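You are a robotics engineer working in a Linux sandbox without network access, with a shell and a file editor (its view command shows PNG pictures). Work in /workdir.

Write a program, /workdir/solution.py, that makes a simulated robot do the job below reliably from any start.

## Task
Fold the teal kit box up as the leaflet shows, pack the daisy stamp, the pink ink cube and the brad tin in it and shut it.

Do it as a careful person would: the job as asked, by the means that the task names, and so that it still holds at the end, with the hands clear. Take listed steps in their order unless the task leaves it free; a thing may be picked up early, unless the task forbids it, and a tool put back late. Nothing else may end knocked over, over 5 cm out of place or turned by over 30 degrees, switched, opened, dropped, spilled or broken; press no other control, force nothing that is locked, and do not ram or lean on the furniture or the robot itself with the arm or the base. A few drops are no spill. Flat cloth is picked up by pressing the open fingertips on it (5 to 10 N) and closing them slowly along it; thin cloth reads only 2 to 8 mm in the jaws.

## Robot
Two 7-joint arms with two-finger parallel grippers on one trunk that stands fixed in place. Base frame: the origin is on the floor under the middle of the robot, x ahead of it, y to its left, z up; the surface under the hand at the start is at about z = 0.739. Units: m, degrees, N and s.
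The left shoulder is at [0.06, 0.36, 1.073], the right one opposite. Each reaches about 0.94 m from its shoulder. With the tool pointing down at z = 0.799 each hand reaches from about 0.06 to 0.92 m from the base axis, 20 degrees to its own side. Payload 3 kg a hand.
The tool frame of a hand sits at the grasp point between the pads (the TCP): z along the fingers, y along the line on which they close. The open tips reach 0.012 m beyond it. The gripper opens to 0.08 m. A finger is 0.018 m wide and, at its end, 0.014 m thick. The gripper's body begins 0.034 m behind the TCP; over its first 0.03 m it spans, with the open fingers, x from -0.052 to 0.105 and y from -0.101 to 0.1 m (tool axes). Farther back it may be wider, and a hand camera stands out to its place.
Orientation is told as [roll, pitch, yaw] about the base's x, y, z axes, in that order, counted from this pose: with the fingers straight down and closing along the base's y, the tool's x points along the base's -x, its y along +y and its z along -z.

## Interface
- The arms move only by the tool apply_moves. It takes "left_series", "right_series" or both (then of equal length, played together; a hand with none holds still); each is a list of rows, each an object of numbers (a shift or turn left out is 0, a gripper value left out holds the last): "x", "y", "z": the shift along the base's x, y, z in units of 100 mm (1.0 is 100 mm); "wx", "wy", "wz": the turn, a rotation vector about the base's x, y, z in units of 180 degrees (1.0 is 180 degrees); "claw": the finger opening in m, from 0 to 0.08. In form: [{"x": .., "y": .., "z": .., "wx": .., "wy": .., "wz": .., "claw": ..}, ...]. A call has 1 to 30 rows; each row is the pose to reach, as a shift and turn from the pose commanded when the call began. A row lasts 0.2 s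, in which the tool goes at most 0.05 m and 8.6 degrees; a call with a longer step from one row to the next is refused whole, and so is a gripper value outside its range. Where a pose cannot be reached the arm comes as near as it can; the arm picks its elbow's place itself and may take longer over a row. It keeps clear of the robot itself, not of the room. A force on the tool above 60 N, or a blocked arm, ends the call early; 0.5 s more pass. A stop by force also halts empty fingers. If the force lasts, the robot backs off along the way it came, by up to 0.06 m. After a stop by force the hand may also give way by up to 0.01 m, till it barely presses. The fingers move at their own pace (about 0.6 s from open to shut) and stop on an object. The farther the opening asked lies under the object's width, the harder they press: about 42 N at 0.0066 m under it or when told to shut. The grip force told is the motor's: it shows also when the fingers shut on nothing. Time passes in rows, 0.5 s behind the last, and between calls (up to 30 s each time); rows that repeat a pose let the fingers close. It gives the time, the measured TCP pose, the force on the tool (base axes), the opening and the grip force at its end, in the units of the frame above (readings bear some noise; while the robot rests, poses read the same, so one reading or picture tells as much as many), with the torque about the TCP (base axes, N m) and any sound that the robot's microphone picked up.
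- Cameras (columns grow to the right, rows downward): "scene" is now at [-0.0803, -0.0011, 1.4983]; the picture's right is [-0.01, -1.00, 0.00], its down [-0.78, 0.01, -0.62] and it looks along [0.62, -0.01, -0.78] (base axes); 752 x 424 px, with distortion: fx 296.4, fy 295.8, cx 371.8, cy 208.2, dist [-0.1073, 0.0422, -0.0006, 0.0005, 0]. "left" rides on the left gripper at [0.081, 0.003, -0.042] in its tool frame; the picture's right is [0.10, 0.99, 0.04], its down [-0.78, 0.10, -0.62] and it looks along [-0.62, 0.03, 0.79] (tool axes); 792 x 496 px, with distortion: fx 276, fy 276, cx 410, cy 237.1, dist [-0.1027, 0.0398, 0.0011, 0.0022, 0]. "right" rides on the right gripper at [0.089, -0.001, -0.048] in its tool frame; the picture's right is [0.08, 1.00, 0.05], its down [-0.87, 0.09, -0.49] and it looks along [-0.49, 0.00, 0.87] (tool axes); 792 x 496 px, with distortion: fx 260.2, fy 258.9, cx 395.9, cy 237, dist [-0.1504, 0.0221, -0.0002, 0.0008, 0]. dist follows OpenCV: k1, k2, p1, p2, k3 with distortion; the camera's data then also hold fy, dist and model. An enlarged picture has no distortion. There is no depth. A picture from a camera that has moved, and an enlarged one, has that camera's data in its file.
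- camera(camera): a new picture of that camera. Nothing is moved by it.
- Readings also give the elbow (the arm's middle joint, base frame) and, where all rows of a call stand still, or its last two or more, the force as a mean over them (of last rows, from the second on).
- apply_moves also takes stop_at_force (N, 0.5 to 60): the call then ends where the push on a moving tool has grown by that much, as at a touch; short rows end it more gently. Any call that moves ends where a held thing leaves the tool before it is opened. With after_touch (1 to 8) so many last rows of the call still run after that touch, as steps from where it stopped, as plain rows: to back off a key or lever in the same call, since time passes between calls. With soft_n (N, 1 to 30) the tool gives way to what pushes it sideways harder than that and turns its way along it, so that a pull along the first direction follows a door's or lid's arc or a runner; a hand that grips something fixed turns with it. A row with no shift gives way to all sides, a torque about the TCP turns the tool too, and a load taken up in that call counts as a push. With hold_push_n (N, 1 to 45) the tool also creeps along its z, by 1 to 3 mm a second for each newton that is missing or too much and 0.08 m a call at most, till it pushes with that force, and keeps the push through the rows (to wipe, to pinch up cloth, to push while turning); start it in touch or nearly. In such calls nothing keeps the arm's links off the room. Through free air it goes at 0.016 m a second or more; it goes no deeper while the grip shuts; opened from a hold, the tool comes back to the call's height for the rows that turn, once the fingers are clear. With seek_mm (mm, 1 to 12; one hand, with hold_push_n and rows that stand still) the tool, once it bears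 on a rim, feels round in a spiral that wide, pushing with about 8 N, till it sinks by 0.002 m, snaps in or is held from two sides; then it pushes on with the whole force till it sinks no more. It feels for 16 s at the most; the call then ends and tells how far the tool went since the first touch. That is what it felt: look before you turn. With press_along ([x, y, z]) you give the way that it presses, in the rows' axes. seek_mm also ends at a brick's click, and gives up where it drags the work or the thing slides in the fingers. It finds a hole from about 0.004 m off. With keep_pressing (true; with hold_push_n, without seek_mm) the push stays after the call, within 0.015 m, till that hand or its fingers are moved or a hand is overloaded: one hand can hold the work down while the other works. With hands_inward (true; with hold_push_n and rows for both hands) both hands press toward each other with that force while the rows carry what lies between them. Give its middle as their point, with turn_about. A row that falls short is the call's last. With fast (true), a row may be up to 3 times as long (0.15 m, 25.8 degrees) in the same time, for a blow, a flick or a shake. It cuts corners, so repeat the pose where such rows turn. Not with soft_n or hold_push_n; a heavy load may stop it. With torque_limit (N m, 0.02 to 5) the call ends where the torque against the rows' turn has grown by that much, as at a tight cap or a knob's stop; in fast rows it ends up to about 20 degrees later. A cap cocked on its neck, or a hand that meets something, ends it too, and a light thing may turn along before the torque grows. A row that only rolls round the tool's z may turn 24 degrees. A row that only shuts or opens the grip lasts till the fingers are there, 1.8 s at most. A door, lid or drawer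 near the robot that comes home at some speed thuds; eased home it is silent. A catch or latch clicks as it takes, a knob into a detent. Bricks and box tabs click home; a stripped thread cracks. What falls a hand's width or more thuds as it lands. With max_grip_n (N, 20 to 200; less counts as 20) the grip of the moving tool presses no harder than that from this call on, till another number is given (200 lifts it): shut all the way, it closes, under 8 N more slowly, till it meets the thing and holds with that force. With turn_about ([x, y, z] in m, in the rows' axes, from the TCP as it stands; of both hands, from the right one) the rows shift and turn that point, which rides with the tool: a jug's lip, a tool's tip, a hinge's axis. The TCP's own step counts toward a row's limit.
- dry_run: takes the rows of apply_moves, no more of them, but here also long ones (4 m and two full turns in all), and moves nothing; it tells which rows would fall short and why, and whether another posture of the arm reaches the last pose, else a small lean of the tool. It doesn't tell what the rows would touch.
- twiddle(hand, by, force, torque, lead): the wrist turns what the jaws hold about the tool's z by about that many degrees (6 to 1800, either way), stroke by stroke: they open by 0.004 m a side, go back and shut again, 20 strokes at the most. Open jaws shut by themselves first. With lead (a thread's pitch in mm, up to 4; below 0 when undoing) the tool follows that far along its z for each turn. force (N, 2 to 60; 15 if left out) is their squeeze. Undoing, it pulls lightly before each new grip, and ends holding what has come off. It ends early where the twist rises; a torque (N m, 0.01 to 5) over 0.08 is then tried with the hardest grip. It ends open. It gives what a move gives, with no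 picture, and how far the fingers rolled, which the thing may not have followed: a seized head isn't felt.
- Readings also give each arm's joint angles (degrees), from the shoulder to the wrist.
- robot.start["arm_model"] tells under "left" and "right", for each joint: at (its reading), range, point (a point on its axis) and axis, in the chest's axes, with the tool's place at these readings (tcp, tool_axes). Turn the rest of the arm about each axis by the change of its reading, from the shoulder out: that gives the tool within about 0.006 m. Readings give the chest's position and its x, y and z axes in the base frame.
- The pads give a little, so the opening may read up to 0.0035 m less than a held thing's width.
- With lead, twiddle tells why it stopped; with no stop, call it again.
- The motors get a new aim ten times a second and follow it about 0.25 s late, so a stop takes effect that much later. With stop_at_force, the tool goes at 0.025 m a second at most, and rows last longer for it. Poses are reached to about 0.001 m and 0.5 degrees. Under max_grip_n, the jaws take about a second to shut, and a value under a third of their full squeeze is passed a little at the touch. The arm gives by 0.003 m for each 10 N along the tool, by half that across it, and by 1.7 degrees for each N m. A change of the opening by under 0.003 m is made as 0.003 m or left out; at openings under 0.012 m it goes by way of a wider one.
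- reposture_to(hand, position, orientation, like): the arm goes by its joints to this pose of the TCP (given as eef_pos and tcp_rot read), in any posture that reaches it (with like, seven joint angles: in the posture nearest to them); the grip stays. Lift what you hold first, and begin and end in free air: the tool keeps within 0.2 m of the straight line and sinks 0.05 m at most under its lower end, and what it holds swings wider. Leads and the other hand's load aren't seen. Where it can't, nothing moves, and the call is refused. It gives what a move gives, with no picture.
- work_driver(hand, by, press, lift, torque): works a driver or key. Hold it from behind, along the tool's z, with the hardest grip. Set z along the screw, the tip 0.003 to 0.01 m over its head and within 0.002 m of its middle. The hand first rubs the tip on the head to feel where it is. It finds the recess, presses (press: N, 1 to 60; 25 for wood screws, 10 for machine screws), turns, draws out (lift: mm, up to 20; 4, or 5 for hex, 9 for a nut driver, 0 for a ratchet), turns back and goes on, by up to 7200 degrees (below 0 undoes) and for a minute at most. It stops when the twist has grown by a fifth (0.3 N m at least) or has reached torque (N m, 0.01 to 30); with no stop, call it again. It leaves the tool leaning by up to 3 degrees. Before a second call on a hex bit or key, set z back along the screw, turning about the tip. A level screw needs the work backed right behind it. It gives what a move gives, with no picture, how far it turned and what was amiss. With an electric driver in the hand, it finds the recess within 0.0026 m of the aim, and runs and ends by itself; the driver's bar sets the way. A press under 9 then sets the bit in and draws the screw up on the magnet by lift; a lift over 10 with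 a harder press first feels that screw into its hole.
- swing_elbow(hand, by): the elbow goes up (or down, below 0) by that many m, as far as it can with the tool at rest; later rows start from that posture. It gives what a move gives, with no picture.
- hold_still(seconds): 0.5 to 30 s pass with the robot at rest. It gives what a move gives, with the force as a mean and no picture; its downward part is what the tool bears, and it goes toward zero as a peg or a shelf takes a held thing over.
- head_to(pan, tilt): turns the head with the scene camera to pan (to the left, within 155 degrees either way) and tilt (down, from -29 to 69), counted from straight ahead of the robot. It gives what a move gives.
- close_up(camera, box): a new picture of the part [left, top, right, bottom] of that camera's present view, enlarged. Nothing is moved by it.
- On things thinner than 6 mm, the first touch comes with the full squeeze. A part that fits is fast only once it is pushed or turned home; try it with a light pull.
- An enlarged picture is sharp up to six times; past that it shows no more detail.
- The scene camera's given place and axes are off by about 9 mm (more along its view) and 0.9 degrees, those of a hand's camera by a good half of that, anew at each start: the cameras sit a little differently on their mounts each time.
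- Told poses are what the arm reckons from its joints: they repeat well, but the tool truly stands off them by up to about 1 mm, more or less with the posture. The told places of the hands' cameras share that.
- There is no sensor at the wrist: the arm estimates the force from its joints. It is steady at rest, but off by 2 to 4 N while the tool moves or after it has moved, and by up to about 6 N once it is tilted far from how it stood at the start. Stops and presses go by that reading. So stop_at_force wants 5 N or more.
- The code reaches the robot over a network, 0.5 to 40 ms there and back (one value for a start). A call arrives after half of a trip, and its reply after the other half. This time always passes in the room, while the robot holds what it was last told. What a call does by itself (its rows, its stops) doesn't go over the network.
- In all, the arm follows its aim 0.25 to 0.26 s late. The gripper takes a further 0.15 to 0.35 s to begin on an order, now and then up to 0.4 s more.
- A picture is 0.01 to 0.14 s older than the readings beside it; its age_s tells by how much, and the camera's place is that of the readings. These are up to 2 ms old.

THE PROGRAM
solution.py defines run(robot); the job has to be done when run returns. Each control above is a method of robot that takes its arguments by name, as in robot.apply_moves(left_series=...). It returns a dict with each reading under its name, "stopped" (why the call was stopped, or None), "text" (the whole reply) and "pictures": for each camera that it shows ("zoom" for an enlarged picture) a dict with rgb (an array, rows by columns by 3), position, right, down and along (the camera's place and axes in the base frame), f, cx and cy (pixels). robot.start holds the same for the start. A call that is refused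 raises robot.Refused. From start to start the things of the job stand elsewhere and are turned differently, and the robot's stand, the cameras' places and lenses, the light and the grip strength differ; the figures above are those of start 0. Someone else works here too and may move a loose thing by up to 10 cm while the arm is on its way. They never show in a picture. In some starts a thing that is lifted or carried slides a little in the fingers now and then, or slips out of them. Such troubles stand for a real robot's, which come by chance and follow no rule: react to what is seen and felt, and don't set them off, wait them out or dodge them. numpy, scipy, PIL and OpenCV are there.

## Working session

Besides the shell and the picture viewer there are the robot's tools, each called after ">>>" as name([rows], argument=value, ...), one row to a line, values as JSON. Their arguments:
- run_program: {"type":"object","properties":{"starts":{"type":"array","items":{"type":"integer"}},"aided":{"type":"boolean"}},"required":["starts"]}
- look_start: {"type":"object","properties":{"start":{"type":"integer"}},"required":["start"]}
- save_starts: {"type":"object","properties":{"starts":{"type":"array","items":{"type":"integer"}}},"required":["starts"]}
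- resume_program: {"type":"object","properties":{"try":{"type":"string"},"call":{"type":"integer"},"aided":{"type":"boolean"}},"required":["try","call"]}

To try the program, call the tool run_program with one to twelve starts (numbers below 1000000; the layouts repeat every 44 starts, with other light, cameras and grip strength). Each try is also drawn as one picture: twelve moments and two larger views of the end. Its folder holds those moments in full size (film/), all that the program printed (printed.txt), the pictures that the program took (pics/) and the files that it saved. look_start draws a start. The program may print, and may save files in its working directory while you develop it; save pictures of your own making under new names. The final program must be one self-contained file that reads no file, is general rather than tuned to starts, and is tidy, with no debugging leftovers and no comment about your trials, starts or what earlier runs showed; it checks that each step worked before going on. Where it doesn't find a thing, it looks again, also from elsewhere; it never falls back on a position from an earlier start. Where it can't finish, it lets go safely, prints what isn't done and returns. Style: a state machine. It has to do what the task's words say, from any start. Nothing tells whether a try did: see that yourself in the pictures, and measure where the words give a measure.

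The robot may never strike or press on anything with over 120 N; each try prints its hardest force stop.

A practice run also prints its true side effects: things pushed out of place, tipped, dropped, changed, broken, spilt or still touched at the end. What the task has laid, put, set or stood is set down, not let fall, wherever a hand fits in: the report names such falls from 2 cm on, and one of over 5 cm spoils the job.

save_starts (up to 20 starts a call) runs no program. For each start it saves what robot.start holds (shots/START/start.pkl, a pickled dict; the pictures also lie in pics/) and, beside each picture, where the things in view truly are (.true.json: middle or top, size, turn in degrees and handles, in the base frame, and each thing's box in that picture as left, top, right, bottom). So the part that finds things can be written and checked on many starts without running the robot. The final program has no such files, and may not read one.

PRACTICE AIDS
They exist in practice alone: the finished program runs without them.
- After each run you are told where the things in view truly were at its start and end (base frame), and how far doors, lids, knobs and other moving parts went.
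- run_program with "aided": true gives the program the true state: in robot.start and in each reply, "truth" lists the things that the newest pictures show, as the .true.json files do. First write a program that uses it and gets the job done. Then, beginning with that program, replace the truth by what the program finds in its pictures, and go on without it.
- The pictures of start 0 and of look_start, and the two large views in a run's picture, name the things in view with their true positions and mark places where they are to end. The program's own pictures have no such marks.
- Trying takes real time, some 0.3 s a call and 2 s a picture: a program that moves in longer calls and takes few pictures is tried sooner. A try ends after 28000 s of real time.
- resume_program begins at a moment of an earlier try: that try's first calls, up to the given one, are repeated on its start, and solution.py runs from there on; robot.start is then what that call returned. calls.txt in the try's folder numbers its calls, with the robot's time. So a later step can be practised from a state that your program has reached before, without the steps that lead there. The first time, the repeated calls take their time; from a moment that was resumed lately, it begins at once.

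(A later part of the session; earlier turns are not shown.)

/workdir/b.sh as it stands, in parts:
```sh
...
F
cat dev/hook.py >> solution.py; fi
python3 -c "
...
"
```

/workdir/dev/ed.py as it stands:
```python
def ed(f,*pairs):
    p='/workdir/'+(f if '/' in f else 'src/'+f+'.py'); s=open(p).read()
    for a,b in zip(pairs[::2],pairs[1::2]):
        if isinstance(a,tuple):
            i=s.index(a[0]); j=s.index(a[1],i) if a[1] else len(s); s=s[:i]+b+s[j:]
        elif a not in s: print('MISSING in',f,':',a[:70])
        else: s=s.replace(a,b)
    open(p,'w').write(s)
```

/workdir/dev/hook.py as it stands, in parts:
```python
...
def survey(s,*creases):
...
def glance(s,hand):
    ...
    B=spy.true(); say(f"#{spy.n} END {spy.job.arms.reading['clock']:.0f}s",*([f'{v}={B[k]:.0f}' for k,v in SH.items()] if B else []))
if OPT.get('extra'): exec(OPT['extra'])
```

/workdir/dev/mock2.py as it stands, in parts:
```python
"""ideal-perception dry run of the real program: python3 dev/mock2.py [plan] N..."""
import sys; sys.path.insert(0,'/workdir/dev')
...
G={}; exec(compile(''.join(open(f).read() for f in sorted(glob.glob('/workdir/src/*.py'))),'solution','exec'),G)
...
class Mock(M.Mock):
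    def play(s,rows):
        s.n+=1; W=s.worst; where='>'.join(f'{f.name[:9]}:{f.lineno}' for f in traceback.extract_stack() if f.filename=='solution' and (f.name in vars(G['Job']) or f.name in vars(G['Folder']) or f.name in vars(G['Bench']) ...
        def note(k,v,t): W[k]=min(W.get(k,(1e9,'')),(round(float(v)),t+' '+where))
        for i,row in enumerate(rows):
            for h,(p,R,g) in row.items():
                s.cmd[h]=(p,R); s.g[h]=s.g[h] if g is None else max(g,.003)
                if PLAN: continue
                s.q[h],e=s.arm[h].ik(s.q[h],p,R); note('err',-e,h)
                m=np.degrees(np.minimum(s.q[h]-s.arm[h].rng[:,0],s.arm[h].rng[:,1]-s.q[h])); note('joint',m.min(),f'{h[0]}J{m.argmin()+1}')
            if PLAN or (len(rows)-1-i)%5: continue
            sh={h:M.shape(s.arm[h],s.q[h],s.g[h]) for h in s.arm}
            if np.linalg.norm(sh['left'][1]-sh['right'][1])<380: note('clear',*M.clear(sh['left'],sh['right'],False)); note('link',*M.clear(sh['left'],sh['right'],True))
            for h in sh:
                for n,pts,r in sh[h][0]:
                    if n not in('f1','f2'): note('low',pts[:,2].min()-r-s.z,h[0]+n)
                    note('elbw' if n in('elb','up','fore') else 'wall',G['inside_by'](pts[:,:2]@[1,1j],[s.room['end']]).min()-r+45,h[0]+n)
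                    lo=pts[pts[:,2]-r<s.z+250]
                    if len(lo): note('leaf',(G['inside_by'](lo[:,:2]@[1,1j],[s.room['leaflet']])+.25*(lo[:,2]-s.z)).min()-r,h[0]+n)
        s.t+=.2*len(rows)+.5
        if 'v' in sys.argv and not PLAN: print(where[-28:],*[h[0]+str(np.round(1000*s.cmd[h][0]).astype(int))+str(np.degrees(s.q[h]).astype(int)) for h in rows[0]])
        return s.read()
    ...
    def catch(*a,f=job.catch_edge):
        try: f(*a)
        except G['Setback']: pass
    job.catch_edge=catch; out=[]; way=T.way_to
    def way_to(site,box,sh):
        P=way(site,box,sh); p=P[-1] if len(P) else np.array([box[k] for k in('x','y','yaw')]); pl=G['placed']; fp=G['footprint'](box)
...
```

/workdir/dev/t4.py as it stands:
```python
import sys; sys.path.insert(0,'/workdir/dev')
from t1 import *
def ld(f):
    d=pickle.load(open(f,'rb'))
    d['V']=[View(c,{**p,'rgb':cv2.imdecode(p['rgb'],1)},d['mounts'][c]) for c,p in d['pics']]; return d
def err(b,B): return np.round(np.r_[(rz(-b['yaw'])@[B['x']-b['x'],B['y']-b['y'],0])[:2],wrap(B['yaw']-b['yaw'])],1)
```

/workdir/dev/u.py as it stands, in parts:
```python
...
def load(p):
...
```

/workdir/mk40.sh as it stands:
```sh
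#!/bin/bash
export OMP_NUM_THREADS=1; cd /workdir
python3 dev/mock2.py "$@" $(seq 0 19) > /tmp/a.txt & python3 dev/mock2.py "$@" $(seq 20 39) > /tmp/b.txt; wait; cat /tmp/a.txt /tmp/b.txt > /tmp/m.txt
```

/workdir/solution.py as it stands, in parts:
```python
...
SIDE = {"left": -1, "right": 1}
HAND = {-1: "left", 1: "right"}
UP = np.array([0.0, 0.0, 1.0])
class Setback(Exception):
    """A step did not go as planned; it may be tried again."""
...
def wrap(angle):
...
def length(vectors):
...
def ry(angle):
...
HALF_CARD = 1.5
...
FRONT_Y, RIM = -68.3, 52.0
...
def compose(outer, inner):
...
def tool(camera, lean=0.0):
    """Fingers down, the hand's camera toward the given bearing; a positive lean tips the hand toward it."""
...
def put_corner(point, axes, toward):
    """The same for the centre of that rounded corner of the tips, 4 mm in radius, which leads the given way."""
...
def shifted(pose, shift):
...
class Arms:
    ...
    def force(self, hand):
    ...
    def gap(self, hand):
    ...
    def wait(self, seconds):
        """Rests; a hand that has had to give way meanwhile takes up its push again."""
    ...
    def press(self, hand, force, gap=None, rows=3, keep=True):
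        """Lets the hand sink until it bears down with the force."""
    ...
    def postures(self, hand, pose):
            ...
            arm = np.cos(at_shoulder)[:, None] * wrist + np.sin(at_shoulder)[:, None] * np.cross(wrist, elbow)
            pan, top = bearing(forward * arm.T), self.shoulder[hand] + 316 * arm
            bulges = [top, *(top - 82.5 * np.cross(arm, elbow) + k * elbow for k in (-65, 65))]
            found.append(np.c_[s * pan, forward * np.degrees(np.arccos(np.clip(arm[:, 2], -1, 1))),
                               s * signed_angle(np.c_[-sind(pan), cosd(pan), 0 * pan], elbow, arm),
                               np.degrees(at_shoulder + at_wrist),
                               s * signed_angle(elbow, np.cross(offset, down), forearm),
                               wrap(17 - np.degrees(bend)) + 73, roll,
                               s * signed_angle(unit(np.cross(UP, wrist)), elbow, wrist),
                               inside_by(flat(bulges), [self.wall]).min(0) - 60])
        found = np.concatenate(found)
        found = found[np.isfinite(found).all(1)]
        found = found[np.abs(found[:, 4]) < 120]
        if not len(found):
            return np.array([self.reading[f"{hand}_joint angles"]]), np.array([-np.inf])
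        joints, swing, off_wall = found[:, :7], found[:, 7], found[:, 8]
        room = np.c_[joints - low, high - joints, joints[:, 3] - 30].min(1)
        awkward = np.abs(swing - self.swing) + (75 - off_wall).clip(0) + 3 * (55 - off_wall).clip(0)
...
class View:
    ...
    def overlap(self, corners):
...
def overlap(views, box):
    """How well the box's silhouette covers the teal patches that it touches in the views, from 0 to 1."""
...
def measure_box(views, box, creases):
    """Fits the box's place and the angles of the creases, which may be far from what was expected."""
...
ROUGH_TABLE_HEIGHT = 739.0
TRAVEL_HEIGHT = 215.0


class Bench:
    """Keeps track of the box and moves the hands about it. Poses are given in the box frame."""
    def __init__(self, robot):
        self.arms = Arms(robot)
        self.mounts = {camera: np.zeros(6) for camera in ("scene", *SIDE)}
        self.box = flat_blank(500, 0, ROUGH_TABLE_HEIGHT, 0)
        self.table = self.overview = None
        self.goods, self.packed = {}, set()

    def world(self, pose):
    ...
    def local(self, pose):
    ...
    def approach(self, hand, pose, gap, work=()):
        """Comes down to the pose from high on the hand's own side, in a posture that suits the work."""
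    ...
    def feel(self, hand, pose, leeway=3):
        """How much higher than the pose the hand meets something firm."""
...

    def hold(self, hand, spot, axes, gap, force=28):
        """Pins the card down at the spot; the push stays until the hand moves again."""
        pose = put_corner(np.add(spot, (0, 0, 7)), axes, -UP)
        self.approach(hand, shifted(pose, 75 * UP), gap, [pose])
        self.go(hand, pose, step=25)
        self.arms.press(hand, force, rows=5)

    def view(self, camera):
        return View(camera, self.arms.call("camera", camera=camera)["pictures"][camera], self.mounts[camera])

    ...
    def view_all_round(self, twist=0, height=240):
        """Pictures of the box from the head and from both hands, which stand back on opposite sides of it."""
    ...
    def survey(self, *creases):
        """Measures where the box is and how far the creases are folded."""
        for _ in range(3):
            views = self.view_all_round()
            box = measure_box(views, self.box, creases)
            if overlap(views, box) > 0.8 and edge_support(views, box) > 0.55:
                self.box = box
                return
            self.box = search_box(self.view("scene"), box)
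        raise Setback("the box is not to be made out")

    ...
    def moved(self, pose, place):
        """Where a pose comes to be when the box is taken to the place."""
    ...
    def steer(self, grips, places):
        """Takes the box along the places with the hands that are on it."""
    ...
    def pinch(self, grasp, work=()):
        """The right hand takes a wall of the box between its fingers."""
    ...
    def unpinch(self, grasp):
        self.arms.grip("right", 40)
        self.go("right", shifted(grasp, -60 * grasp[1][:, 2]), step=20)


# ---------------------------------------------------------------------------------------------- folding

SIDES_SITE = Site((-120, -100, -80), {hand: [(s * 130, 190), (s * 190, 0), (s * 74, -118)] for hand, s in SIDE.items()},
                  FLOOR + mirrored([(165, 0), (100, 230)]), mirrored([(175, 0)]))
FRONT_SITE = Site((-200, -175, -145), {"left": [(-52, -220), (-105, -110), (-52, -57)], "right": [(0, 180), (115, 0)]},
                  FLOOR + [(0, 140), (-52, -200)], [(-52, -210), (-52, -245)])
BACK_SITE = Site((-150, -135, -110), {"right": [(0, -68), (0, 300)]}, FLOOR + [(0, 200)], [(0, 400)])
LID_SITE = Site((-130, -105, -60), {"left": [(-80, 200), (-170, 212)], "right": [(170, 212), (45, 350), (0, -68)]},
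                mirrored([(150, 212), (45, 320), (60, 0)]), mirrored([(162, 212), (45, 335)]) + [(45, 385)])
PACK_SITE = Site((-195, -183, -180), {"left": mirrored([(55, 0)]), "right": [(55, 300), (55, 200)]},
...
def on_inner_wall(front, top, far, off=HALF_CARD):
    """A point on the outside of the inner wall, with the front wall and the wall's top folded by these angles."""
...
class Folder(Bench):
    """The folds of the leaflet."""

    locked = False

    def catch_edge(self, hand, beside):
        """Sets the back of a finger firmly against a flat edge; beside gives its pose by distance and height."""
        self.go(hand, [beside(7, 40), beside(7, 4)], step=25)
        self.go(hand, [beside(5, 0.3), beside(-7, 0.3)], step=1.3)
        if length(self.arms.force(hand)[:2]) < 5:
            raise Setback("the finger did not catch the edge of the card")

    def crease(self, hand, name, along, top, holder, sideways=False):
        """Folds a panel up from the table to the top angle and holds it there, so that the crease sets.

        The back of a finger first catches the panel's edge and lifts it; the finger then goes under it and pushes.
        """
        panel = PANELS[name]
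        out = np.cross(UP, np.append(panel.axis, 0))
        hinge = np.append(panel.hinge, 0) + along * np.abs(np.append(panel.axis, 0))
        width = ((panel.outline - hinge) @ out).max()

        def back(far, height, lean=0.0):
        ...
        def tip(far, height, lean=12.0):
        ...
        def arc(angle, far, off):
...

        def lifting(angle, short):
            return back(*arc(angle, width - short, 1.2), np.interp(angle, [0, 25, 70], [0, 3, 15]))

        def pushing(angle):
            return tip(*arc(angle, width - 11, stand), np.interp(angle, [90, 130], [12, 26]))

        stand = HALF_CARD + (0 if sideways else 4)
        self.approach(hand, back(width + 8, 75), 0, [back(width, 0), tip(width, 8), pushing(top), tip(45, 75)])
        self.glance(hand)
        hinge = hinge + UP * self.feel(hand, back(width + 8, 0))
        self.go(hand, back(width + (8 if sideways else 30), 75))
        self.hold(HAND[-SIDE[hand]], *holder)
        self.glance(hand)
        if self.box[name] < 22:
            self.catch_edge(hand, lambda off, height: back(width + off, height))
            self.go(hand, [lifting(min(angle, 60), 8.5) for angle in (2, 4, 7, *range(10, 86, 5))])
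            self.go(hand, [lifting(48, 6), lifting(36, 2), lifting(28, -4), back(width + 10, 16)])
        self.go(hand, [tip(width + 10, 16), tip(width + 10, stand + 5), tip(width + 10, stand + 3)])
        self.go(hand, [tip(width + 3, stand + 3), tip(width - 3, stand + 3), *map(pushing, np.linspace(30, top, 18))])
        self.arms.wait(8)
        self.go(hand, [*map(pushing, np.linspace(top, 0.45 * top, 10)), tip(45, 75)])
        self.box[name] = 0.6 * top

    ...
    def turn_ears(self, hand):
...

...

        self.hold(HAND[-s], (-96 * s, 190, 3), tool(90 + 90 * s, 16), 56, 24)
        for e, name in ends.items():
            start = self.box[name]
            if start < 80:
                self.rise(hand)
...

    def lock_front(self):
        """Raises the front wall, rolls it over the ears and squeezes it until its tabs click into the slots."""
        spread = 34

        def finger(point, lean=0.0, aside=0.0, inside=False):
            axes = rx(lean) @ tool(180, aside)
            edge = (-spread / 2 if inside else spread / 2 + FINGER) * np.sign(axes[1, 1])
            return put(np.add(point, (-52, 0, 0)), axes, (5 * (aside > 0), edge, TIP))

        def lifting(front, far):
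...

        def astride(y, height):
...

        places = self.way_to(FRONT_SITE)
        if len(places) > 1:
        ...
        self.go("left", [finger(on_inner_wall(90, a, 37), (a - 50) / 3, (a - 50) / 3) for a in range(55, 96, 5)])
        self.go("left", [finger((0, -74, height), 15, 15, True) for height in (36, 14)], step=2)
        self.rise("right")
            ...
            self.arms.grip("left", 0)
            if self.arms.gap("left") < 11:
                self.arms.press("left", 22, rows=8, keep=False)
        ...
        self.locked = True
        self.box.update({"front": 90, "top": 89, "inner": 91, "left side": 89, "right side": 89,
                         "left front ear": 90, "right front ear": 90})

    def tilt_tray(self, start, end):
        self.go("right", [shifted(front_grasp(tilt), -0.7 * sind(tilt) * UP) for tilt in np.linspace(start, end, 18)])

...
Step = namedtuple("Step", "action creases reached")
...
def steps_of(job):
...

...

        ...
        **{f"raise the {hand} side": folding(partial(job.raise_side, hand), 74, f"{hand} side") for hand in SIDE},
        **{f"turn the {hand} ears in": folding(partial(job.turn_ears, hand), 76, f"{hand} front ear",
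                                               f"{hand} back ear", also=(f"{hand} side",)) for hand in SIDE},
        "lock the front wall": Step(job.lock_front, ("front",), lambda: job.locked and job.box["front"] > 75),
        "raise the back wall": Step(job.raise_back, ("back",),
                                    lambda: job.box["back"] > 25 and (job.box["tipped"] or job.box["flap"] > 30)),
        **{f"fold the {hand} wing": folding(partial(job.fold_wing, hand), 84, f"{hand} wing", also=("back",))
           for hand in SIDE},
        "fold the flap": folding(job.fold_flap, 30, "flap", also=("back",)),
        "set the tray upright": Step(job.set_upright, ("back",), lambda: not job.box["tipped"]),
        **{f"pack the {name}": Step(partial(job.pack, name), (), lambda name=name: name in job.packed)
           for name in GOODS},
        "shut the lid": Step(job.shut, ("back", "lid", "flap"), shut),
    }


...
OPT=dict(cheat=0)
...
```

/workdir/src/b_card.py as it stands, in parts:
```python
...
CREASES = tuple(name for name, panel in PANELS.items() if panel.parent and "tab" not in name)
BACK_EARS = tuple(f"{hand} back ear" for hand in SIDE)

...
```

```bash
cd /workdir/dev && export OMP_NUM_THREADS=1; python3 - <<'E'
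from ed import ed
ed('c_arms',"elbow, wrist),\n","elbow, wrist) - (far - 580).clip(0) / 8,\n")
ed('g_bench',"        self.goods, self.packed = {}, set()\n","        self.locked, self.goods, self.packed = False, {}, set()\n",
('    def hold(','    def view(self'),'''    def hold(self, hand, spot, axes, gap, force=28, near=False):
        """Pins the card down at the spot; the push stays until the hand moves again."""
        pose = put_corner(np.add(spot, (0, 0, 7)), axes, -UP)
        if near:
            self.go(hand, [shifted(self.local(self.arms.pose(hand)), 75 * UP), shifted(pose, 20 * UP)], gap)
        else:
            self.approach(hand, shifted(pose, 75 * UP), gap, [pose])
        self.go(hand, pose, step=25)
        self.arms.press(hand, force, rows=5)
        if self.arms.pose(hand)[0][2] < self.world(pose)[0][2] - 8:
            raise Setback(f"the {hand} hand missed what it was to hold")

''',
("        for _ in range(3):\n            views = self.view_all_round()","            if overlap(views"),'''        creases = tuple(name for name in creases if not (self.locked and name in HIDDEN_BY_LOCK))
        for doubtful in ((), ("back", "lid"), ("front", "back", "lid")):
            views = self.view_all_round()
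            box = measure_box(views, self.box, tuple(dict.fromkeys(creases + doubtful)))
''',"TRAVEL_HEIGHT = 215.0\n",'TRAVEL_HEIGHT = 215.0\nHIDDEN_BY_LOCK = {"top": 89, "inner": 91, "left front ear": 90, "right front ear": 90}\n',
"        self.go(\"right\", shifted(grasp, -60 * grasp[1][:, 2]), step=20)\n","""        self.go("right", shifted(grasp, -60 * grasp[1][:, 2]), step=20)

    def drag_to(self, site):
        \"\"\"Takes the half-folded box to the site by its right side.\"\"\"
        places = self.way_to(site)
        if len(places) > 1:
            grasp = compose((np.array([86.5, 0, HALF_CARD]), ry(90 - self.box["right side"])), (34 * UP, tool(90)))
            self.pinch(grasp, [self.moved(grasp, places[-1])])
            self.steer({"right": grasp}, places)
            self.unpinch(grasp)
            self.survey()
""")
ed('h_job',('    locked = False\n','    def crease('),'''    def catch_edge(self, hand, beside):
        """Sets the back of a finger firmly against a flat edge; beside gives its pose by distance and height.

        Returns how much deeper than usual the finger had to go for that.
        """
        self.go(hand, [beside(7, 40), beside(7, 4)], step=25)
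        self.go(hand, [beside(5, 0.3), beside(2, 0.3)], step=1.3)
        height = 0.3 - np.clip(self.local(self.arms.pose(hand))[0][2] - beside(2, 0.5)[0][2], 0, 1)
        self.go(hand, beside(-7, height), step=1.3)
        push = length(self.arms.force(hand)[:2])
        if push < 5:
            raise Setback("the finger did not catch the edge of the card")
        deeper = np.clip((13.5 - push) / 1.5, 0, 3)
        self.go(hand, beside(-7 - deeper, height), step=1.3)
        return deeper

''',
("        def pushing(angle):","        self.approach(hand, back("),'''        def pushing(angle):
            lean, depth = np.interp(angle, [90, 130], [12, 26]), np.interp(angle, [50, 100], [8, 11])
            far, height = np.add(arc(angle, width, HALF_CARD), arc(max(angle, 90 - lean), -depth, rounding))
            return tip(far, max(height - HALF_CARD, rounding + 3.5), lean)

        rounding = 0 if sideways else 4
''',
"        self.hold(HAND[-SIDE[hand]], *holder)\n","        self.hold(HAND[-SIDE[hand]], *holder)\n        self.box[\"lid\"] = 0\n",
"            self.catch_edge(hand, lambda","            deeper = self.catch_edge(hand, lambda","lifting(min(angle, 60), 8.5)","lifting(min(angle, 60), 8.5 + deeper)",
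("        self.go(hand, [tip(width + 10, 16)","        self.arms.wait(8)"),'''        self.go(hand, [tip(width + 10, 16), tip(width + 10, rounding + 6), tip(width + 10, rounding + 4)])
        self.go(hand, [tip(width + 5, rounding + 3.5), *map(pushing, np.linspace(18, top, 22))])
''',
"        self.hold(HAND[-s], (-96","        if abs(wrap(self.box[\"yaw\"] - SIDES_SITE.yaws[1])) > 35:\n            self.drag_to(SIDES_SITE)\n        self.hold(HAND[-s], (-96","            if start < 80:","            if start < 82:",
("        places = self.way_to(FRONT_SITE)","        self.go(\"left\", [finger((0, -74, height)"),'''        def rolling(front, top, off=HALF_CARD):
            lean = np.clip((front + top - 140) / 3, 0, 15)
            return finger(on_inner_wall(front, top, max(42 - 0.15 * front, 36.5), off), max(lean, 3), lean)

        self.drag_to(FRONT_SITE)
        self.approach("left", finger((0, -186, 75)), spread, [finger((0, -74, 14), 15, 15, True), astride(-61, 10)])
        self.glance("left")
        start, rolled = self.box["front"], self.box["top"] + 12
        if start < 25:
            ground = self.feel("left", finger((0, -186, 0)))
            self.go("left", finger((0, -186, 75)))
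            self.hold("right", (0, 135, 3), tool(90, 12), 80)
            self.glance("left")
            deeper = self.catch_edge("left", lambda off, height: finger((0, -178 - off, ground + height)))
            self.go("left", [lifting(min(front, 30), 42 - deeper) for front in (0.6, 1.4, *np.arange(2.5, 43, 2.5))])
            self.go("left", [lifting(22, 45), lifting(15, 50), lifting(12, 56), *(finger((0, -188, z)) for z in (25, 8))])
            path = [finger((0, -176, 8)), *(rolling(a, max(min(25, 2 * a), 5 + a / 2)) for a in np.linspace(4, 90, 20))]
        else:
            path = [rolling(start, rolled, 40), rolling(start, rolled, 15),
                    *(rolling(a, max(rolled, 5 + a / 2)) for a in np.linspace(start, 90, 12))]
        self.hold("right", (0, 77, RIM - 1), tool(90, 10), 80, 20, near=start < 25)
        self.arms.press("right", 28, gap=72, rows=6)
        self.go("left", path)
        self.go("left", [rolling(90, max(a, rolled * (start >= 25))) for a in range(55, 96, 5)])
''',
"            if self.arms.gap(\"left\") < 11:","            if self.arms.gap(\"left\") < 6:\n                raise Setback(\"the front wall did not come up with the finger\")\n            if self.arms.gap(\"left\") < 11:",
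('        self.box.update({"front": 90,','    def tilt_tray'),'        self.box.update({"front": 90, "left side": 89, "right side": 89, **HIDDEN_BY_LOCK})\n\n',
"        spread = 34\n","        spread = 34\n        if self.locked:\n            self.locked, self.box[\"inner\"] = False, 0\n            self.survey(\"front\", \"top\")\n")
ed('j_run',"hand), 76,","hand), 79,",'Step(job.lock_front, ("front",), lambda','Step(job.lock_front, ("front", "top", *BACK_EARS),\n                                    lambda',
 'Step(job.raise_back, ("back",)','Step(job.raise_back, REAR','also=("back",)','also=REAR','Step(job.set_upright, ("back",)','Step(job.set_upright, REAR','("back", "lid", "flap")','(*REAR, "flap")',"> 175","> 174")
ed('g_bench','((), ("back", "lid"), ("front", "back", "lid"))','((), REAR, ("front", *REAR))')
ed('b_card','BACK_EARS = tuple(f"{hand} back ear" for hand in SIDE)','BACK_EARS, REAR = ("left back ear", "right back ear"), ("back", "lid")')
ed('dev/mock2.py',"        except G['Setback']: pass\n","        except G['Setback']: pass\n        return 0\n","max(g,.003)","max(g,.007)")
ed('dev/hook.py',"if OPT.get('extra')","""_go=Bench.go
def go(s,hand,path,gap=None,**k):
    _go(s,hand,path,gap,**k); fr=traceback.extract_stack()[-2]; T=OPT.get('trip',{}); key=round(spy.start['left_eef_pos'][0],4)
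    if key in T and T[key] and T[key][0]==fr.lineno: T[key].pop(0); raise Setback('TRIPPED')
Bench.go=go
if OPT.get('extra')""")
E
cd ..; time ./mk40.sh; awk '/^[0-9]/{n=$1} /^ /{print n,$0}' /tmp/m.txt | sed 's/  */ /g' | cut -c1-130 | sort -k2 | grep -v "flap: leaf\|ears in: joint" | head -40; ./b.sh; grep -n 'astride(-61, 10), step\|self.go("left", path)\|on_lid(slope) for slope in np.linspace(128' solution.py; python3 -c "
import pickle
for n in (0,33,5,7,12,19): print(n,pickle.load(open(f'shots/{n}/start.pkl','rb'))['left_eef_pos'][0],end='; ')"
```

```text
12 fold the flap: link 24 l6/l5 fold_flap:1313>crease:1188
32 fold the flap: link 7 l6/l5 fold_flap:1313>crease:1188
19 lock the front wall: joint 1 rJ1 lock_fron:1250>drag_to:1078>view_all_:970>rise:902
17 raise the left side: joint 5 lJ3 raise_sid:1198>crease:1188
21 raise the left side: joint 5 rJ4 raise_sid:1197>slide_bla:1043>view_all_:970>rise:902
21 raise the left side: link 21 l6/l5 raise_sid:1197>slide_bla:1038>approach:881
1268:        self.go("left", path)
1274:        self.go("left", astride(-61, 10), step=2)
1334:        self.go("right", [on_lid(slope) for slope in np.linspace(128, 151, 12)])
0 0.6213; 33 0.626; 5 0.5063; 7 0.3864; 12 0.6175; 19 0.5929; 
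real	4m14.744s
user	7m42.696s
sys	0m22.466s
```

```bash
cd /workdir; ./b.sh dev "cheat=0,trip={0.5063:[1274],0.3864:[1268],0.6175:[1334]}"
```

```text
(no output)
```

>>> run_program(starts=[0,33,5,7,12,19], aided=true)

```text
start 0: the program ran to its end; ended at 1182 s after 648 calls; force stops 0; side effects: none; picture: runs/050_start0/film.png
truly, at the start (base frame, m): teal kit box middle [0.492, -0.189, 0.741], turned -45.0 degrees; daisy stamp middle [0.675, 0.104, 0.755], turned -36.0 degrees; teal kit box inside top [0.494, -0.188, 0.742], turned -45.0 degrees; pink ink cube middle [0.612, 0.163, 0.754], turned -105.0 degrees; brad tin middle [0.527, 0.157, 0.755], turned -147.0 degrees; teal kit box right front ear middle [0.502, -0.336, 0.741], turned to -0.0 degrees (shut 90.0, open 0.0); teal kit box right side middle [0.571, -0.267, 0.741], turned to 0.0 degrees (shut 90.0, open 0.0); teal kit box front wall middle [0.424, -0.257, 0.741], turned to -0.0 degrees (shut 90.0, open 0.0); teal kit box wall top middle [0.405, -0.277, 0.741], turned to -0.0 degrees (shut 90.0, open 0.0); teal kit box right back ear middle [0.638, -0.199, 0.741], turned to 0.0 degrees (shut 90.0, open 0.0); teal kit box inner wall middle [0.385, -0.296, 0.741], turned to -0.0 degrees (shut 90.0, open 0.0); kit goods board middle [0.607, 0.15, 0.742], turned -114.0 degrees; teal kit box back wall middle [0.56, -0.121, 0.741], turned to -0.0 degrees (shut 90.0, open 0.0); teal kit box left front ear middle [0.345, -0.18, 0.741], turned to -0.0 degrees (shut 90.0, open 0.0); teal kit box left side middle [0.414, -0.11, 0.741], turned to -0.0 degrees (shut 90.0, open 0.0); teal kit box right lid wing middle [0.698, -0.125, 0.741], turned to 0.0 degrees (shut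 90.0, open 0.0)
truly, at the end (base frame, m): teal kit box middle [0.474, -0.03, 0.741], turned -180.0 degrees; kit goods board middle [0.607, 0.15, 0.742], turned -114.0 degrees; teal kit box back wall middle [0.474, -0.103, 0.765], turned to 87.4 degrees (shut 90.0, open 0.0)
truly, parts that move: teal kit box right front ear turns from 90 (shut) to 0 (open) degrees: -0 at the start, -4 to 143.2 on the way, 89.6 at the end; teal kit box right side turns from 90 (shut) to 0 (open) degrees: 0 at the start, 0 to 136.4 on the way, 89.4 at the end; teal kit box front wall turns from 90 (shut) to 0 (open) degrees: -0 at the start, -1.1 to 90.6 on the way, 89.4 at the end; teal kit box wall top turns from 90 (shut) to 0 (open) degrees: -0 at the start, -0 to 97.4 on the way, 92 at the end; teal kit box right back ear turns from 90 (shut) to 0 (open) degrees: 0 at the start, -4 to 146.7 on the way, 89.4 at the end; teal kit box inner wall turns from 90 (shut) to 0 (open) degrees: -0 at the start, -1.6 to 110.3 on the way, 87.1 at the end; teal kit box back wall turns from 90 (shut) to 0 (open) degrees: -0 at the start, -1.6 to 90.5 on the way, 87.4 at the end; teal kit box left front ear turns from 90 (shut) to 0 (open) degrees: -0 at the start, -2.1 to 143.7 on the way, 89.6 at the end
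Setback in the state act: the front wall did not come up with the finger
The box is folded, packed and shut.

start 33: the program ran to its end; ended at 1195 s after 634 calls; force stops 2, the hardest at 60 N; side effects: none; picture: runs/050_start33/film.png
truly, at the start (base frame, m): teal kit box middle [0.53, -0.273, 0.736], turned 128.0 degrees; daisy stamp middle [0.5, 0.05, 0.751], turned 2.0 degrees; teal kit box inside top [0.528, -0.274, 0.738], turned 128.0 degrees; pink ink cube middle [0.602, 0.01, 0.75], turned 9.0 degrees; brad tin middle [0.659, 0.02, 0.75], turned -147.0 degrees; teal kit box left back ear middle [0.521, -0.419, 0.736], turned to 0.0 degrees (shut 90.0, open 0.0); teal kit box left lid wing middle [0.44, -0.469, 0.736], turned to 0.0 degrees (shut 90.0, open 0.0); teal kit box left side middle [0.597, -0.361, 0.736], turned to -0.0 degrees (shut 90.0, open 0.0); teal kit box back wall middle [0.453, -0.332, 0.736], turned to -0.0 degrees (shut 90.0, open 0.0); kit goods board middle [0.588, 0.022, 0.738], turned 83.0 degrees; teal kit box lid middle [0.381, -0.387, 0.736], turned to 0.0 degrees (shut 90.0, open 0.0); teal kit box lid flap middle [0.313, -0.44, 0.736], turned to 0.0 degrees (shut 90.0, open 0.0); teal kit box left front ear middle [0.675, -0.302, 0.736], turned to -0.0 degrees (shut 90.0, open 0.0); teal kit box right back ear middle [0.386, -0.243, 0.736], turned to 0.0 degrees (shut 90.0, open 0.0); teal kit box right lid wing middle [0.318, -0.309, 0.736], turned to 0.0 degrees (shut 90.0, open 0.0); teal kit box front wall middle [0.606, -0.214, 0.736], turned to -0.0 degrees (shut 90.0, open 0.0)
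truly, at the end (base frame, m): teal kit box middle [0.475, -0.151, 0.736], turned -180.0 degrees; teal kit box back wall middle [0.475, -0.224, 0.761], turned to 87.4 degrees (shut 90.0, open 0.0); teal kit box lid middle [0.475, -0.158, 0.784], turned to 93.3 degrees (shut 90.0, open 0.0); teal kit box left lid wing middle [0.557, -0.155, 0.766], turned to 88.4 degrees (shut 90.0, open 0.0); teal kit box right lid wing middle [0.392, -0.156, 0.766], turned to 88.7 degrees (shut 90.0, open 0.0); teal kit box left side middle [0.562, -0.151, 0.761], turned to 89.4 degrees (shut 90.0, open 0.0); teal kit box right side middle [0.388, -0.151, 0.761], turned to 89.4 degrees (shut 90.0, open 0.0); teal kit box wall top middle [0.475, -0.083, 0.785], turned to 90.8 degrees (shut 90.0, open 0.0); teal kit box lid flap middle [0.475, -0.091, 0.763], turned to 86.3 degrees (shut 90.0, open 0.0); teal kit box inner wall middle [0.475, -0.086, 0.761], turned to 88.4 degrees (shut 90.0, open 0.0); teal kit box front wall middle [0.475, -0.079, 0.761], turned to 89.4 degrees (shut 90.0, open 0.0)
truly, parts that move: teal kit box left back ear turns from 90 (shut) to 0 (open) degrees: 0 at the start, -4.2 to 147 on the way, 89.4 at the end; teal kit box left lid wing turns from 90 (shut) to 0 (open) degrees: 0 at the start, 0 to 150 on the way, 88.4 at the end; teal kit box left side turns from 90 (shut) to 0 (open) degrees: -0 at the start, -0 to 136.5 on the way, 89.4 at the end; teal kit box back wall turns from 90 (shut) to 0 (open) degrees: -0 at the start, -1.4 to 90.5 on the way, 87.4 at the end; teal kit box lid turns from 90 (shut) to 0 (open) degrees: 0 at the start, -0.2 to 93.3 on the way, 93.3 at the end; teal kit box lid flap turns from 90 (shut) to 0 (open) degrees: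 0 at the start, 0 to 104.7 on the way, 86.3 at the end; teal kit box left front ear turns from 90 (shut) to 0 (open) degrees: -0 at the start, -4.2 to 148.5 on the way, 89.6 at the end; teal kit box right back ear turns from 90 (shut) to 0 (open) degrees: 0 at the start, -2.6 to 146.9 on the way, 89.4 at the end
Setback in the state act: stopped in row 2 (right hand): the force on the tool passed its limit at 60 N (the readings are from after the stop); the commanded pose is now the measured one
Setback in the state act: stopped in row 3 (right hand): the force on the tool passed its limit at 60 N (the readings are from after the stop); the commanded pose is now the measured one
The box is folded, packed and shut.

start 5: the program ran to its end; ended at 1261 s after 746 calls; force stops 1, the hardest at 60 N; side effects: none; picture: runs/050_start5/film.png
truly, at the start (base frame, m): teal kit box middle [0.531, -0.117, 0.743], turned 149.0 degrees; daisy stamp middle [0.389, 0.159, 0.757], turned -40.0 degrees; teal kit box inside top [0.53, -0.119, 0.744], turned 149.0 degrees; pink ink cube middle [0.487, 0.141, 0.756], turned -60.0 degrees; brad tin middle [0.548, 0.145, 0.756], turned 65.0 degrees; teal kit box left back ear middle [0.578, -0.256, 0.743], turned to 0.0 degrees (shut 90.0, open 0.0); teal kit box left side middle [0.626, -0.174, 0.743], turned to -0.0 degrees (shut 90.0, open 0.0); teal kit box back wall middle [0.482, -0.2, 0.743], turned to -0.0 degrees (shut 90.0, open 0.0); kit goods board middle [0.474, 0.158, 0.744], turned 89.0 degrees; teal kit box left lid wing middle [0.52, -0.332, 0.743], turned to 0.0 degrees (shut 90.0, open 0.0); teal kit box lid middle [0.435, -0.278, 0.743], turned to 0.0 degrees (shut 90.0, open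 0.0); teal kit box left front ear middle [0.676, -0.09, 0.743], turned to -0.0 degrees (shut 90.0, open 0.0); teal kit box front wall middle [0.58, -0.034, 0.743], turned to -0.0 degrees (shut 90.0, open 0.0); teal kit box right back ear middle [0.387, -0.143, 0.743], turned to 0.0 degrees (shut 90.0, open 0.0); teal kit box right side middle [0.435, -0.061, 0.743], turned to 0.0 degrees (shut 90.0, open 0.0); teal kit box wall top middle [0.594, -0.01, 0.743], turned to -0.0 degrees (shut 90.0, open 0.0)
truly, at the end (base frame, m): teal kit box middle [0.476, -0.076, 0.743], turned 180.0 degrees; daisy stamp middle [0.528, -0.079, 0.754], turned -91.0 degrees; teal kit box inside top [0.476, -0.078, 0.744], turned 180.0 degrees; pink ink cube middle [0.476, -0.079, 0.754], turned -90.0 degrees; brad tin middle [0.543, 0.139, 0.756], turned 64.0 degrees; teal kit box lid flap middle [0.475, -0.29, 0.875], turned to 54.5 degrees (shut 90.0, open 0.0); teal kit box lid middle [0.475, -0.239, 0.814], turned to -0.1 degrees (shut 90.0, open 0.0); teal kit box left lid wing middle [0.557, -0.23, 0.831], turned to 89.7 degrees (shut 90.0, open 0.0); teal kit box right lid wing middle [0.392, -0.229, 0.831], turned to 87.8 degrees (shut 90.0, open 0.0); teal kit box back wall middle [0.475, -0.167, 0.758], turned to 38.3 degrees (shut 90.0, open 0.0); teal kit box left back ear middle [0.535, -0.147, 0.768], turned to 85.2 degrees (shut 90.0, open 0.0); teal kit box right back ear middle [0.416, -0.146, 0.768], turned to 86.4 degrees (shut 90.0, open 0.0); kit goods board middle [0.474, 0.158, 0.744], turned 89.0 degrees
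truly, parts that move: teal kit box left back ear turns from 90 (shut) to 0 (open) degrees: 0 at the start, -3.8 to 144.9 on the way, 85.2 at the end; teal kit box left side turns from 90 (shut) to 0 (open) degrees: -0 at the start, -0 to 136.4 on the way, 88.9 at the end; teal kit box back wall turns from 90 (shut) to 0 (open) degrees: -0 at the start, -1.7 to 86 on the way, 38.3 at the end; teal kit box left lid wing turns from 90 (shut) to 0 (open) degrees: 0 at the start, 0 to 151.3 on the way, 89.7 at the end; teal kit box lid turns from 90 (shut) to 0 (open) degrees: 0 at the start, -0.3 to 1.3 on the way, -0.1 at the end; teal kit box left front ear turns from 90 (shut) to 0 (open) degrees: -0 at the start, -3.8 to 146.5 on the way, 89.6 at the end; teal kit box front wall turns from 90 (shut) to 0 (open) degrees: -0 at the start, -1.1 to 90.5 on the way, 89.5 at the end; teal kit box right back ear turns from 90 (shut) to 0 (open) degrees: 0 at the start, -2.8 to 149.3 on the way, 86.4 at the end
Setback in the state act: stopped in row 3 (left hand): the force on the tool passed its limit at 60 N (the readings are from after the stop); the commanded pose is now the measured one
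Setback in the state act: TRIPPED
Setback in the state act: the fingers did not close squarely on the brad tin
Setback in the state act: the fingers did not close squarely on the brad tin
Setback in the state act: the fingers did not close squarely on the brad tin
Setback in the state act: the fingers did not close squarely on the brad tin
Setback in the state act: the fingers did not close squarely on the brad tin
Setback in the state act: the fingers did not close squarely on the brad tin
Not done: pack the brad tin, shut the lid.

start 7: the program ran to its end; ended at 1106 s after 606 calls; force stops 1, the hardest at 60 N; side effects: none; picture: runs/050_start7/film.png
truly, at the start (base frame, m): teal kit box middle [0.415, 0.017, 0.736], turned -105.0 degrees; daisy stamp middle [0.488, 0.279, 0.75], turned 40.0 degrees; teal kit box inside top [0.416, 0.016, 0.737], turned -105.0 degrees; pink ink cube middle [0.555, 0.267, 0.75], turned -119.0 degrees; brad tin middle [0.616, 0.234, 0.749], turned 65.0 degrees; teal kit box right lid wing middle [0.573, -0.129, 0.736], turned to 0.0 degrees (shut 90.0, open 0.0); teal kit box lid middle [0.596, -0.031, 0.736], turned to 0.0 degrees (shut 90.0, open 0.0); teal kit box right back ear middle [0.479, -0.115, 0.736], turned to 0.0 degrees (shut 90.0, open 0.0); teal kit box back wall middle [0.508, -0.008, 0.736], turned to -0.0 degrees (shut 90.0, open 0.0); teal kit box lid flap middle [0.68, -0.053, 0.736], turned to 0.0 degrees (shut 90.0, open 0.0); teal kit box right side middle [0.387, -0.091, 0.736], turned to 0.0 degrees (shut 90.0, open 0.0); teal kit box left lid wing middle [0.624, 0.066, 0.736], turned to 0.0 degrees (shut 90.0, open 0.0); teal kit box left back ear middle [0.535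, 0.1, 0.736], turned to 0.0 degrees (shut 90.0, open 0.0); teal kit box left side middle [0.443, 0.124, 0.736], turned to -0.0 degrees (shut 90.0, open 0.0); teal kit box right front ear middle [0.292, -0.066, 0.736], turned to -0.0 degrees (shut 90.0, open 0.0); teal kit box front wall middle [0.322, 0.041, 0.736], turned to -0.0 degrees (shut 90.0, open 0.0)
truly, at the end (base frame, m): teal kit box middle [0.475, -0.014, 0.736], turned -180.0 degrees; kit goods board middle [0.539, 0.271, 0.737], turned 66.0 degrees; teal kit box back wall middle [0.475, -0.087, 0.761], turned to 87.5 degrees (shut 90.0, open 0.0)
truly, parts that move: teal kit box right lid wing turns from 90 (shut) to 0 (open) degrees: 0 at the start, 0 to 149.1 on the way, 88 at the end; teal kit box lid turns from 90 (shut) to 0 (open) degrees: 0 at the start, -0.2 to 93.4 on the way, 93.4 at the end; teal kit box right back ear turns from 90 (shut) to 0 (open) degrees: 0 at the start, -2.6 to 158.1 on the way, 89.5 at the end; teal kit box back wall turns from 90 (shut) to 0 (open) degrees: -0 at the start, -2.3 to 90.5 on the way, 87.5 at the end; teal kit box lid flap turns from 90 (shut) to 0 (open) degrees: 0 at the start, 0 to 106.1 on the way, 86.3 at the end; teal kit box right side turns from 90 (shut) to 0 (open) degrees: 0 at the start, 0 to 135.7 on the way, 89.4 at the end; teal kit box left lid wing turns from 90 (shut) to 0 (open) degrees: 0 at the start, 0 to 151.9 on the way, 89.2 at the end; teal kit box left back ear turns from 90 (shut) to 0 (open) degrees: 0 at the start, -3.6 to 147.3 on the way, 89.4 at the end
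Setback in the state act: stopped in row 3 (left hand): the force on the tool passed its limit at 60 N (the readings are from after the stop); the commanded pose is now the measured one
Setback in the state act: TRIPPED
The box is folded, packed and shut.

start 12: the program ran to its end; ended at 1433 s after 765 calls; force stops 3, the hardest at 92 N; side effects: goods board was pushed out of place; kit ink was dropped, not set down; pink ink cube was let fall 9 cm into its place; picture: runs/050_start12/film.png
truly, at the start (base frame, m): teal kit box middle [0.464, -0.176, 0.746], turned -70.0 degrees; daisy stamp middle [0.54, 0.079, 0.76], turned 107.0 degrees; teal kit box inside top [0.465, -0.175, 0.748], turned -70.0 degrees; pink ink cube middle [0.484, 0.022, 0.76], turned -5.0 degrees; brad tin middle [0.384, 0.046, 0.76], turned 76.0 degrees; teal kit box right side middle [0.502, -0.28, 0.746], turned to -0.0 degrees (shut 90.0, open 0.0); teal kit box right back ear middle [0.592, -0.246, 0.746], turned to 0.0 degrees (shut 90.0, open 0.0); teal kit box right front ear middle [0.411, -0.314, 0.746], turned to -0.0 degrees (shut 90.0, open 0.0); teal kit box back wall middle [0.554, -0.142, 0.746], turned to -0.0 degrees (shut 90.0, open 0.0); teal kit box front wall middle [0.373, -0.209, 0.746], turned to -0.0 degrees (shut 90.0, open 0.0); teal kit box wall top middle [0.347, -0.219, 0.746], turned to -0.0 degrees (shut 90.0, open 0.0); teal kit box inner wall middle [0.321, -0.228, 0.746], turned to -0.0 degrees (shut 90.0, open 0.0); teal kit box right lid wing middle [0.677, -0.204, 0.746], turned to 0.0 degrees (shut 90.0, open 0.0); teal kit box left side middle [0.425, -0.071, 0.746], turned to 0.0 degrees (shut 90.0, open 0.0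); teal kit box lid middle [0.639, -0.11, 0.746], turned to -0.0 degrees (shut 90.0, open 0.0); teal kit box left back ear middle [0.515, -0.038, 0.746], turned to 0.0 degrees (shut 90.0, open 0.0)
truly, at the end (base frame, m): teal kit box middle [0.405, -0.142, 0.746], turned -100.0 degrees; daisy stamp middle [0.457, -0.1, 0.758], turned 174.0 degrees; teal kit box inside top [0.407, -0.142, 0.748], turned -100.0 degrees; pink ink cube middle [0.456, -0.157, 0.758], turned 80.0 degrees; brad tin middle [0.442, -0.199, 0.757], turned -131.0 degrees; teal kit box right lid wing middle [0.504, -0.243, 0.846], turned to 88.4 degrees (shut 90.0, open 0.0); teal kit box lid flap middle [0.54, -0.165, 0.917], turned to 57.9 degrees (shut 90.0, open 0.0); teal kit box lid middle [0.534, -0.164, 0.838], turned to 39.4 degrees (shut 90.0, open 0.0); teal kit box right back ear middle [0.465, -0.212, 0.771], turned to 85.3 degrees (shut 90.0, open 0.0); teal kit box right side middle [0.391, -0.228, 0.771], turned to 89.6 degrees (shut 90.0, open 0.0); kit goods board middle [0.467, 0.216, 0.748], turned -80.0 degrees; teal kit box back wall middle [0.496, -0.158, 0.76], turned to 34.2 degrees (shut 90.0, open 0.0); teal kit box left lid wing middle [0.532, -0.08, 0.846], turned to 88.5 degrees (shut 90.0, open 0.0); teal kit box wall top middle [0.338, -0.13, 0.795], turned to 90.1 degrees (shut 90.0, open 0.0); teal kit box inner wall middle [0.342, -0.131, 0.771], turned to 89.1 degrees (shut 90.0, open 0.0); teal kit box front wall middle [0.334, -0.13, 0.771], turned to 89.4 degrees (shut 90.0, open 0.0)
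truly, parts that move: teal kit box right side turns from 90 (shut) to 0 (open) degrees: -0 at the start, -0 to 136.2 on the way, 89.6 at the end; teal kit box right back ear turns from 90 (shut) to 0 (open) degrees: 0 at the start, -3.5 to 146.4 on the way, 85.3 at the end; teal kit box right front ear turns from 90 (shut) to 0 (open) degrees: -0 at the start, -3.6 to 143.2 on the way, 89.6 at the end; teal kit box back wall turns from 90 (shut) to 0 (open) degrees: -0 at the start, -1.8 to 90.6 on the way, 34.2 at the end; teal kit box front wall turns from 90 (shut) to 0 (open) degrees: -0 at the start, -1 to 90.5 on the way, 89.4 at the end; teal kit box wall top turns from 90 (shut) to 0 (open) degrees: -0 at the start, -0 to 97.6 on the way, 90.1 at the end; teal kit box inner wall turns from 90 (shut) to 0 (open) degrees: -0 at the start, -1.6 to 107.7 on the way, 89.1 at the end; teal kit box right lid wing turns from 90 (shut) to 0 (open) degrees: 0 at the start, 0 to 149.2 on the way, 88.4 at the end
Setback in the state act: stopped in row 14 (left hand): the force on the tool passed its limit at 62 N (the readings are from after the stop); the commanded pose is now the measured one
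Setback in the state act: stopped in row 13 (left hand): the force on the tool passed its limit at 64 N (the readings are from after the stop); the commanded pose is now the measured one
Setback in the state act: TRIPPED
Setback in the state check: reposture_to was refused: it found no way there; nothing moved
Setback in the state act: stopped in row 4 (right hand): the force on the tool passed its limit at 92 N (the readings are from after the stop); the commanded pose is now the measured one
Setback in the state act: the box is no longer where it was
Setback in the state act: the box is no longer where it was
Not done: raise the back wall, fold the flap, shut the lid.

start 19: the program ran to its end; ended at 1172 s after 650 calls; force stops 5, the hardest at 64 N; side effects: none; picture: runs/050_start19/film.png
truly, at the start (base frame, m): teal kit box middle [0.412, -0.114, 0.749], turned -124.0 degrees; daisy stamp middle [0.454, 0.125, 0.764], turned 22.0 degrees; teal kit box inside top [0.413, -0.114, 0.751], turned -124.0 degrees; pink ink cube middle [0.373, 0.157, 0.763], turned -26.0 degrees; brad tin middle [0.311, 0.155, 0.762], turned -52.0 degrees; teal kit box right lid wing middle [0.514, -0.303, 0.749], turned to 0.0 degrees (shut 90.0, open 0.0); teal kit box lid middle [0.567, -0.218, 0.749], turned to 0.0 degrees (shut 90.0, open 0.0); teal kit box right back ear middle [0.429, -0.259, 0.749], turned to 0.0 degrees (shut 90.0, open 0.0); teal kit box back wall middle [0.492, -0.167, 0.749], turned to -0.0 degrees (shut 90.0, open 0.0); teal kit box lid flap middle [0.639, -0.266, 0.749], turned to 0.0 degrees (shut 90.0, open 0.0); teal kit box left lid wing middle [0.626, -0.136, 0.749], turned to 0.0 degrees (shut 90.0, open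 0.0); teal kit box right side middle [0.35, -0.206, 0.749], turned to 0.0 degrees (shut 90.0, open 0.0); teal kit box left back ear middle [0.553, -0.075, 0.749], turned to 0.0 degrees (shut 90.0, open 0.0); teal kit box left side middle [0.474, -0.021, 0.749], turned to -0.0 degrees (shut 90.0, open 0.0); teal kit box front wall middle [0.332, -0.06, 0.749], turned to -0.0 degrees (shut 90.0, open 0.0); teal kit box right front ear middle [0.269, -0.151, 0.749], turned to -0.0 degrees (shut 90.0, open 0.0)
truly, at the end (base frame, m): teal kit box middle [0.53, -0.047, 0.749], turned -176.0 degrees; daisy stamp middle [0.454, 0.127, 0.764], turned 22.0 degrees; teal kit box inside top [0.53, -0.049, 0.751], turned -176.0 degrees; pink ink cube middle [0.373, 0.158, 0.763], turned -26.0 degrees; brad tin middle [0.311, 0.155, 0.762], turned -52.0 degrees; teal kit box lid flap middle [0.549, -0.32, 0.75], turned to 0.9 degrees (shut 90.0, open 0.0); teal kit box right lid wing middle [0.443, -0.244, 0.749], turned to 0.0 degrees (shut 90.0, open 0.0); teal kit box lid middle [0.543, -0.234, 0.749], turned to 0.0 degrees (shut 90.0, open 0.0); teal kit box left lid wing middle [0.644, -0.23, 0.749], turned to 0.1 degrees (shut 90.0, open 0.0); teal kit box right back ear middle [0.471, -0.116, 0.778], turned to 97.9 degrees (shut 90.0, open 0.0); teal kit box back wall middle [0.537, -0.143, 0.749], turned to -0.0 degrees (shut 90.0, open 0.0); kit goods board middle [0.372, 0.148, 0.751], turned -99.0 degrees; teal kit box left back ear middle [0.598, -0.112, 0.778], turned to 87.8 degrees (shut 90.0, open 0.0)
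truly, parts that move: teal kit box right lid wing turns from 90 (shut) to 0 (open) degrees: 0 at the start, 0 to 1.3 on the way, 0 at the end; teal kit box lid turns from 90 (shut) to 0 (open) degrees: 0 at the start, -1.6 to 1.5 on the way, 0 at the end; teal kit box right back ear turns from 90 (shut) to 0 (open) degrees: 0 at the start, -3.5 to 163.7 on the way, 97.9 at the end; teal kit box back wall turns from 90 (shut) to 0 (open) degrees: -0 at the start, -1.6 to 2.9 on the way, -0 at the end; teal kit box lid flap turns from 90 (shut) to 0 (open) degrees: 0 at the start, -0.1 to 0.9 on the way, 0.9 at the end; teal kit box left lid wing turns from 90 (shut) to 0 (open) degrees: 0 at the start, 0 to 0.3 on the way, 0.1 at the end; teal kit box right side turns from 90 (shut) to 0 (open) degrees: 0 at the start, 0 to 136.2 on the way, 80 at the end; teal kit box left back ear turns from 90 (shut) to 0 (open) degrees: 0 at the start, -1.8 to 147.8 on the way, 87.8 at the end
Setback in the state act: stopped in row 4 (right hand): the force on the tool passed its limit at 60 N (the readings are from after the stop); the commanded pose is now the measured one
Setback in the state act: the front wall did not come up with the finger
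Setback in the state act: the tabs did not click into their slots
Setback in the state act: stopped in row 21 (left hand): the force on the tool passed its limit at 64 N (the readings are from after the stop); the commanded pose is now the measured one
Setback in the state act: stopped in row 17 (left hand): the force on the tool passed its limit at 61 N (the readings are from after the stop); the commanded pose is now the measured one
Setback in the state act: the tabs did not click into their slots
Setback in the state act: stopped in row 4 (left hand): the force on the tool passed its limit at 61 N (the readings are from after the stop); the commanded pose is now the measured one
Setback in the state act: stopped in row 17 (left hand): the force on the tool passed its limit at 64 N (the readings are from after the stop); the commanded pose is now the measured one
Not done: lock the front wall, raise the back wall, fold the left wing, fold the right wing, fold the flap, pack the daisy stamp, pack the pink ink cube, pack the brad tin, shut the lid.
```

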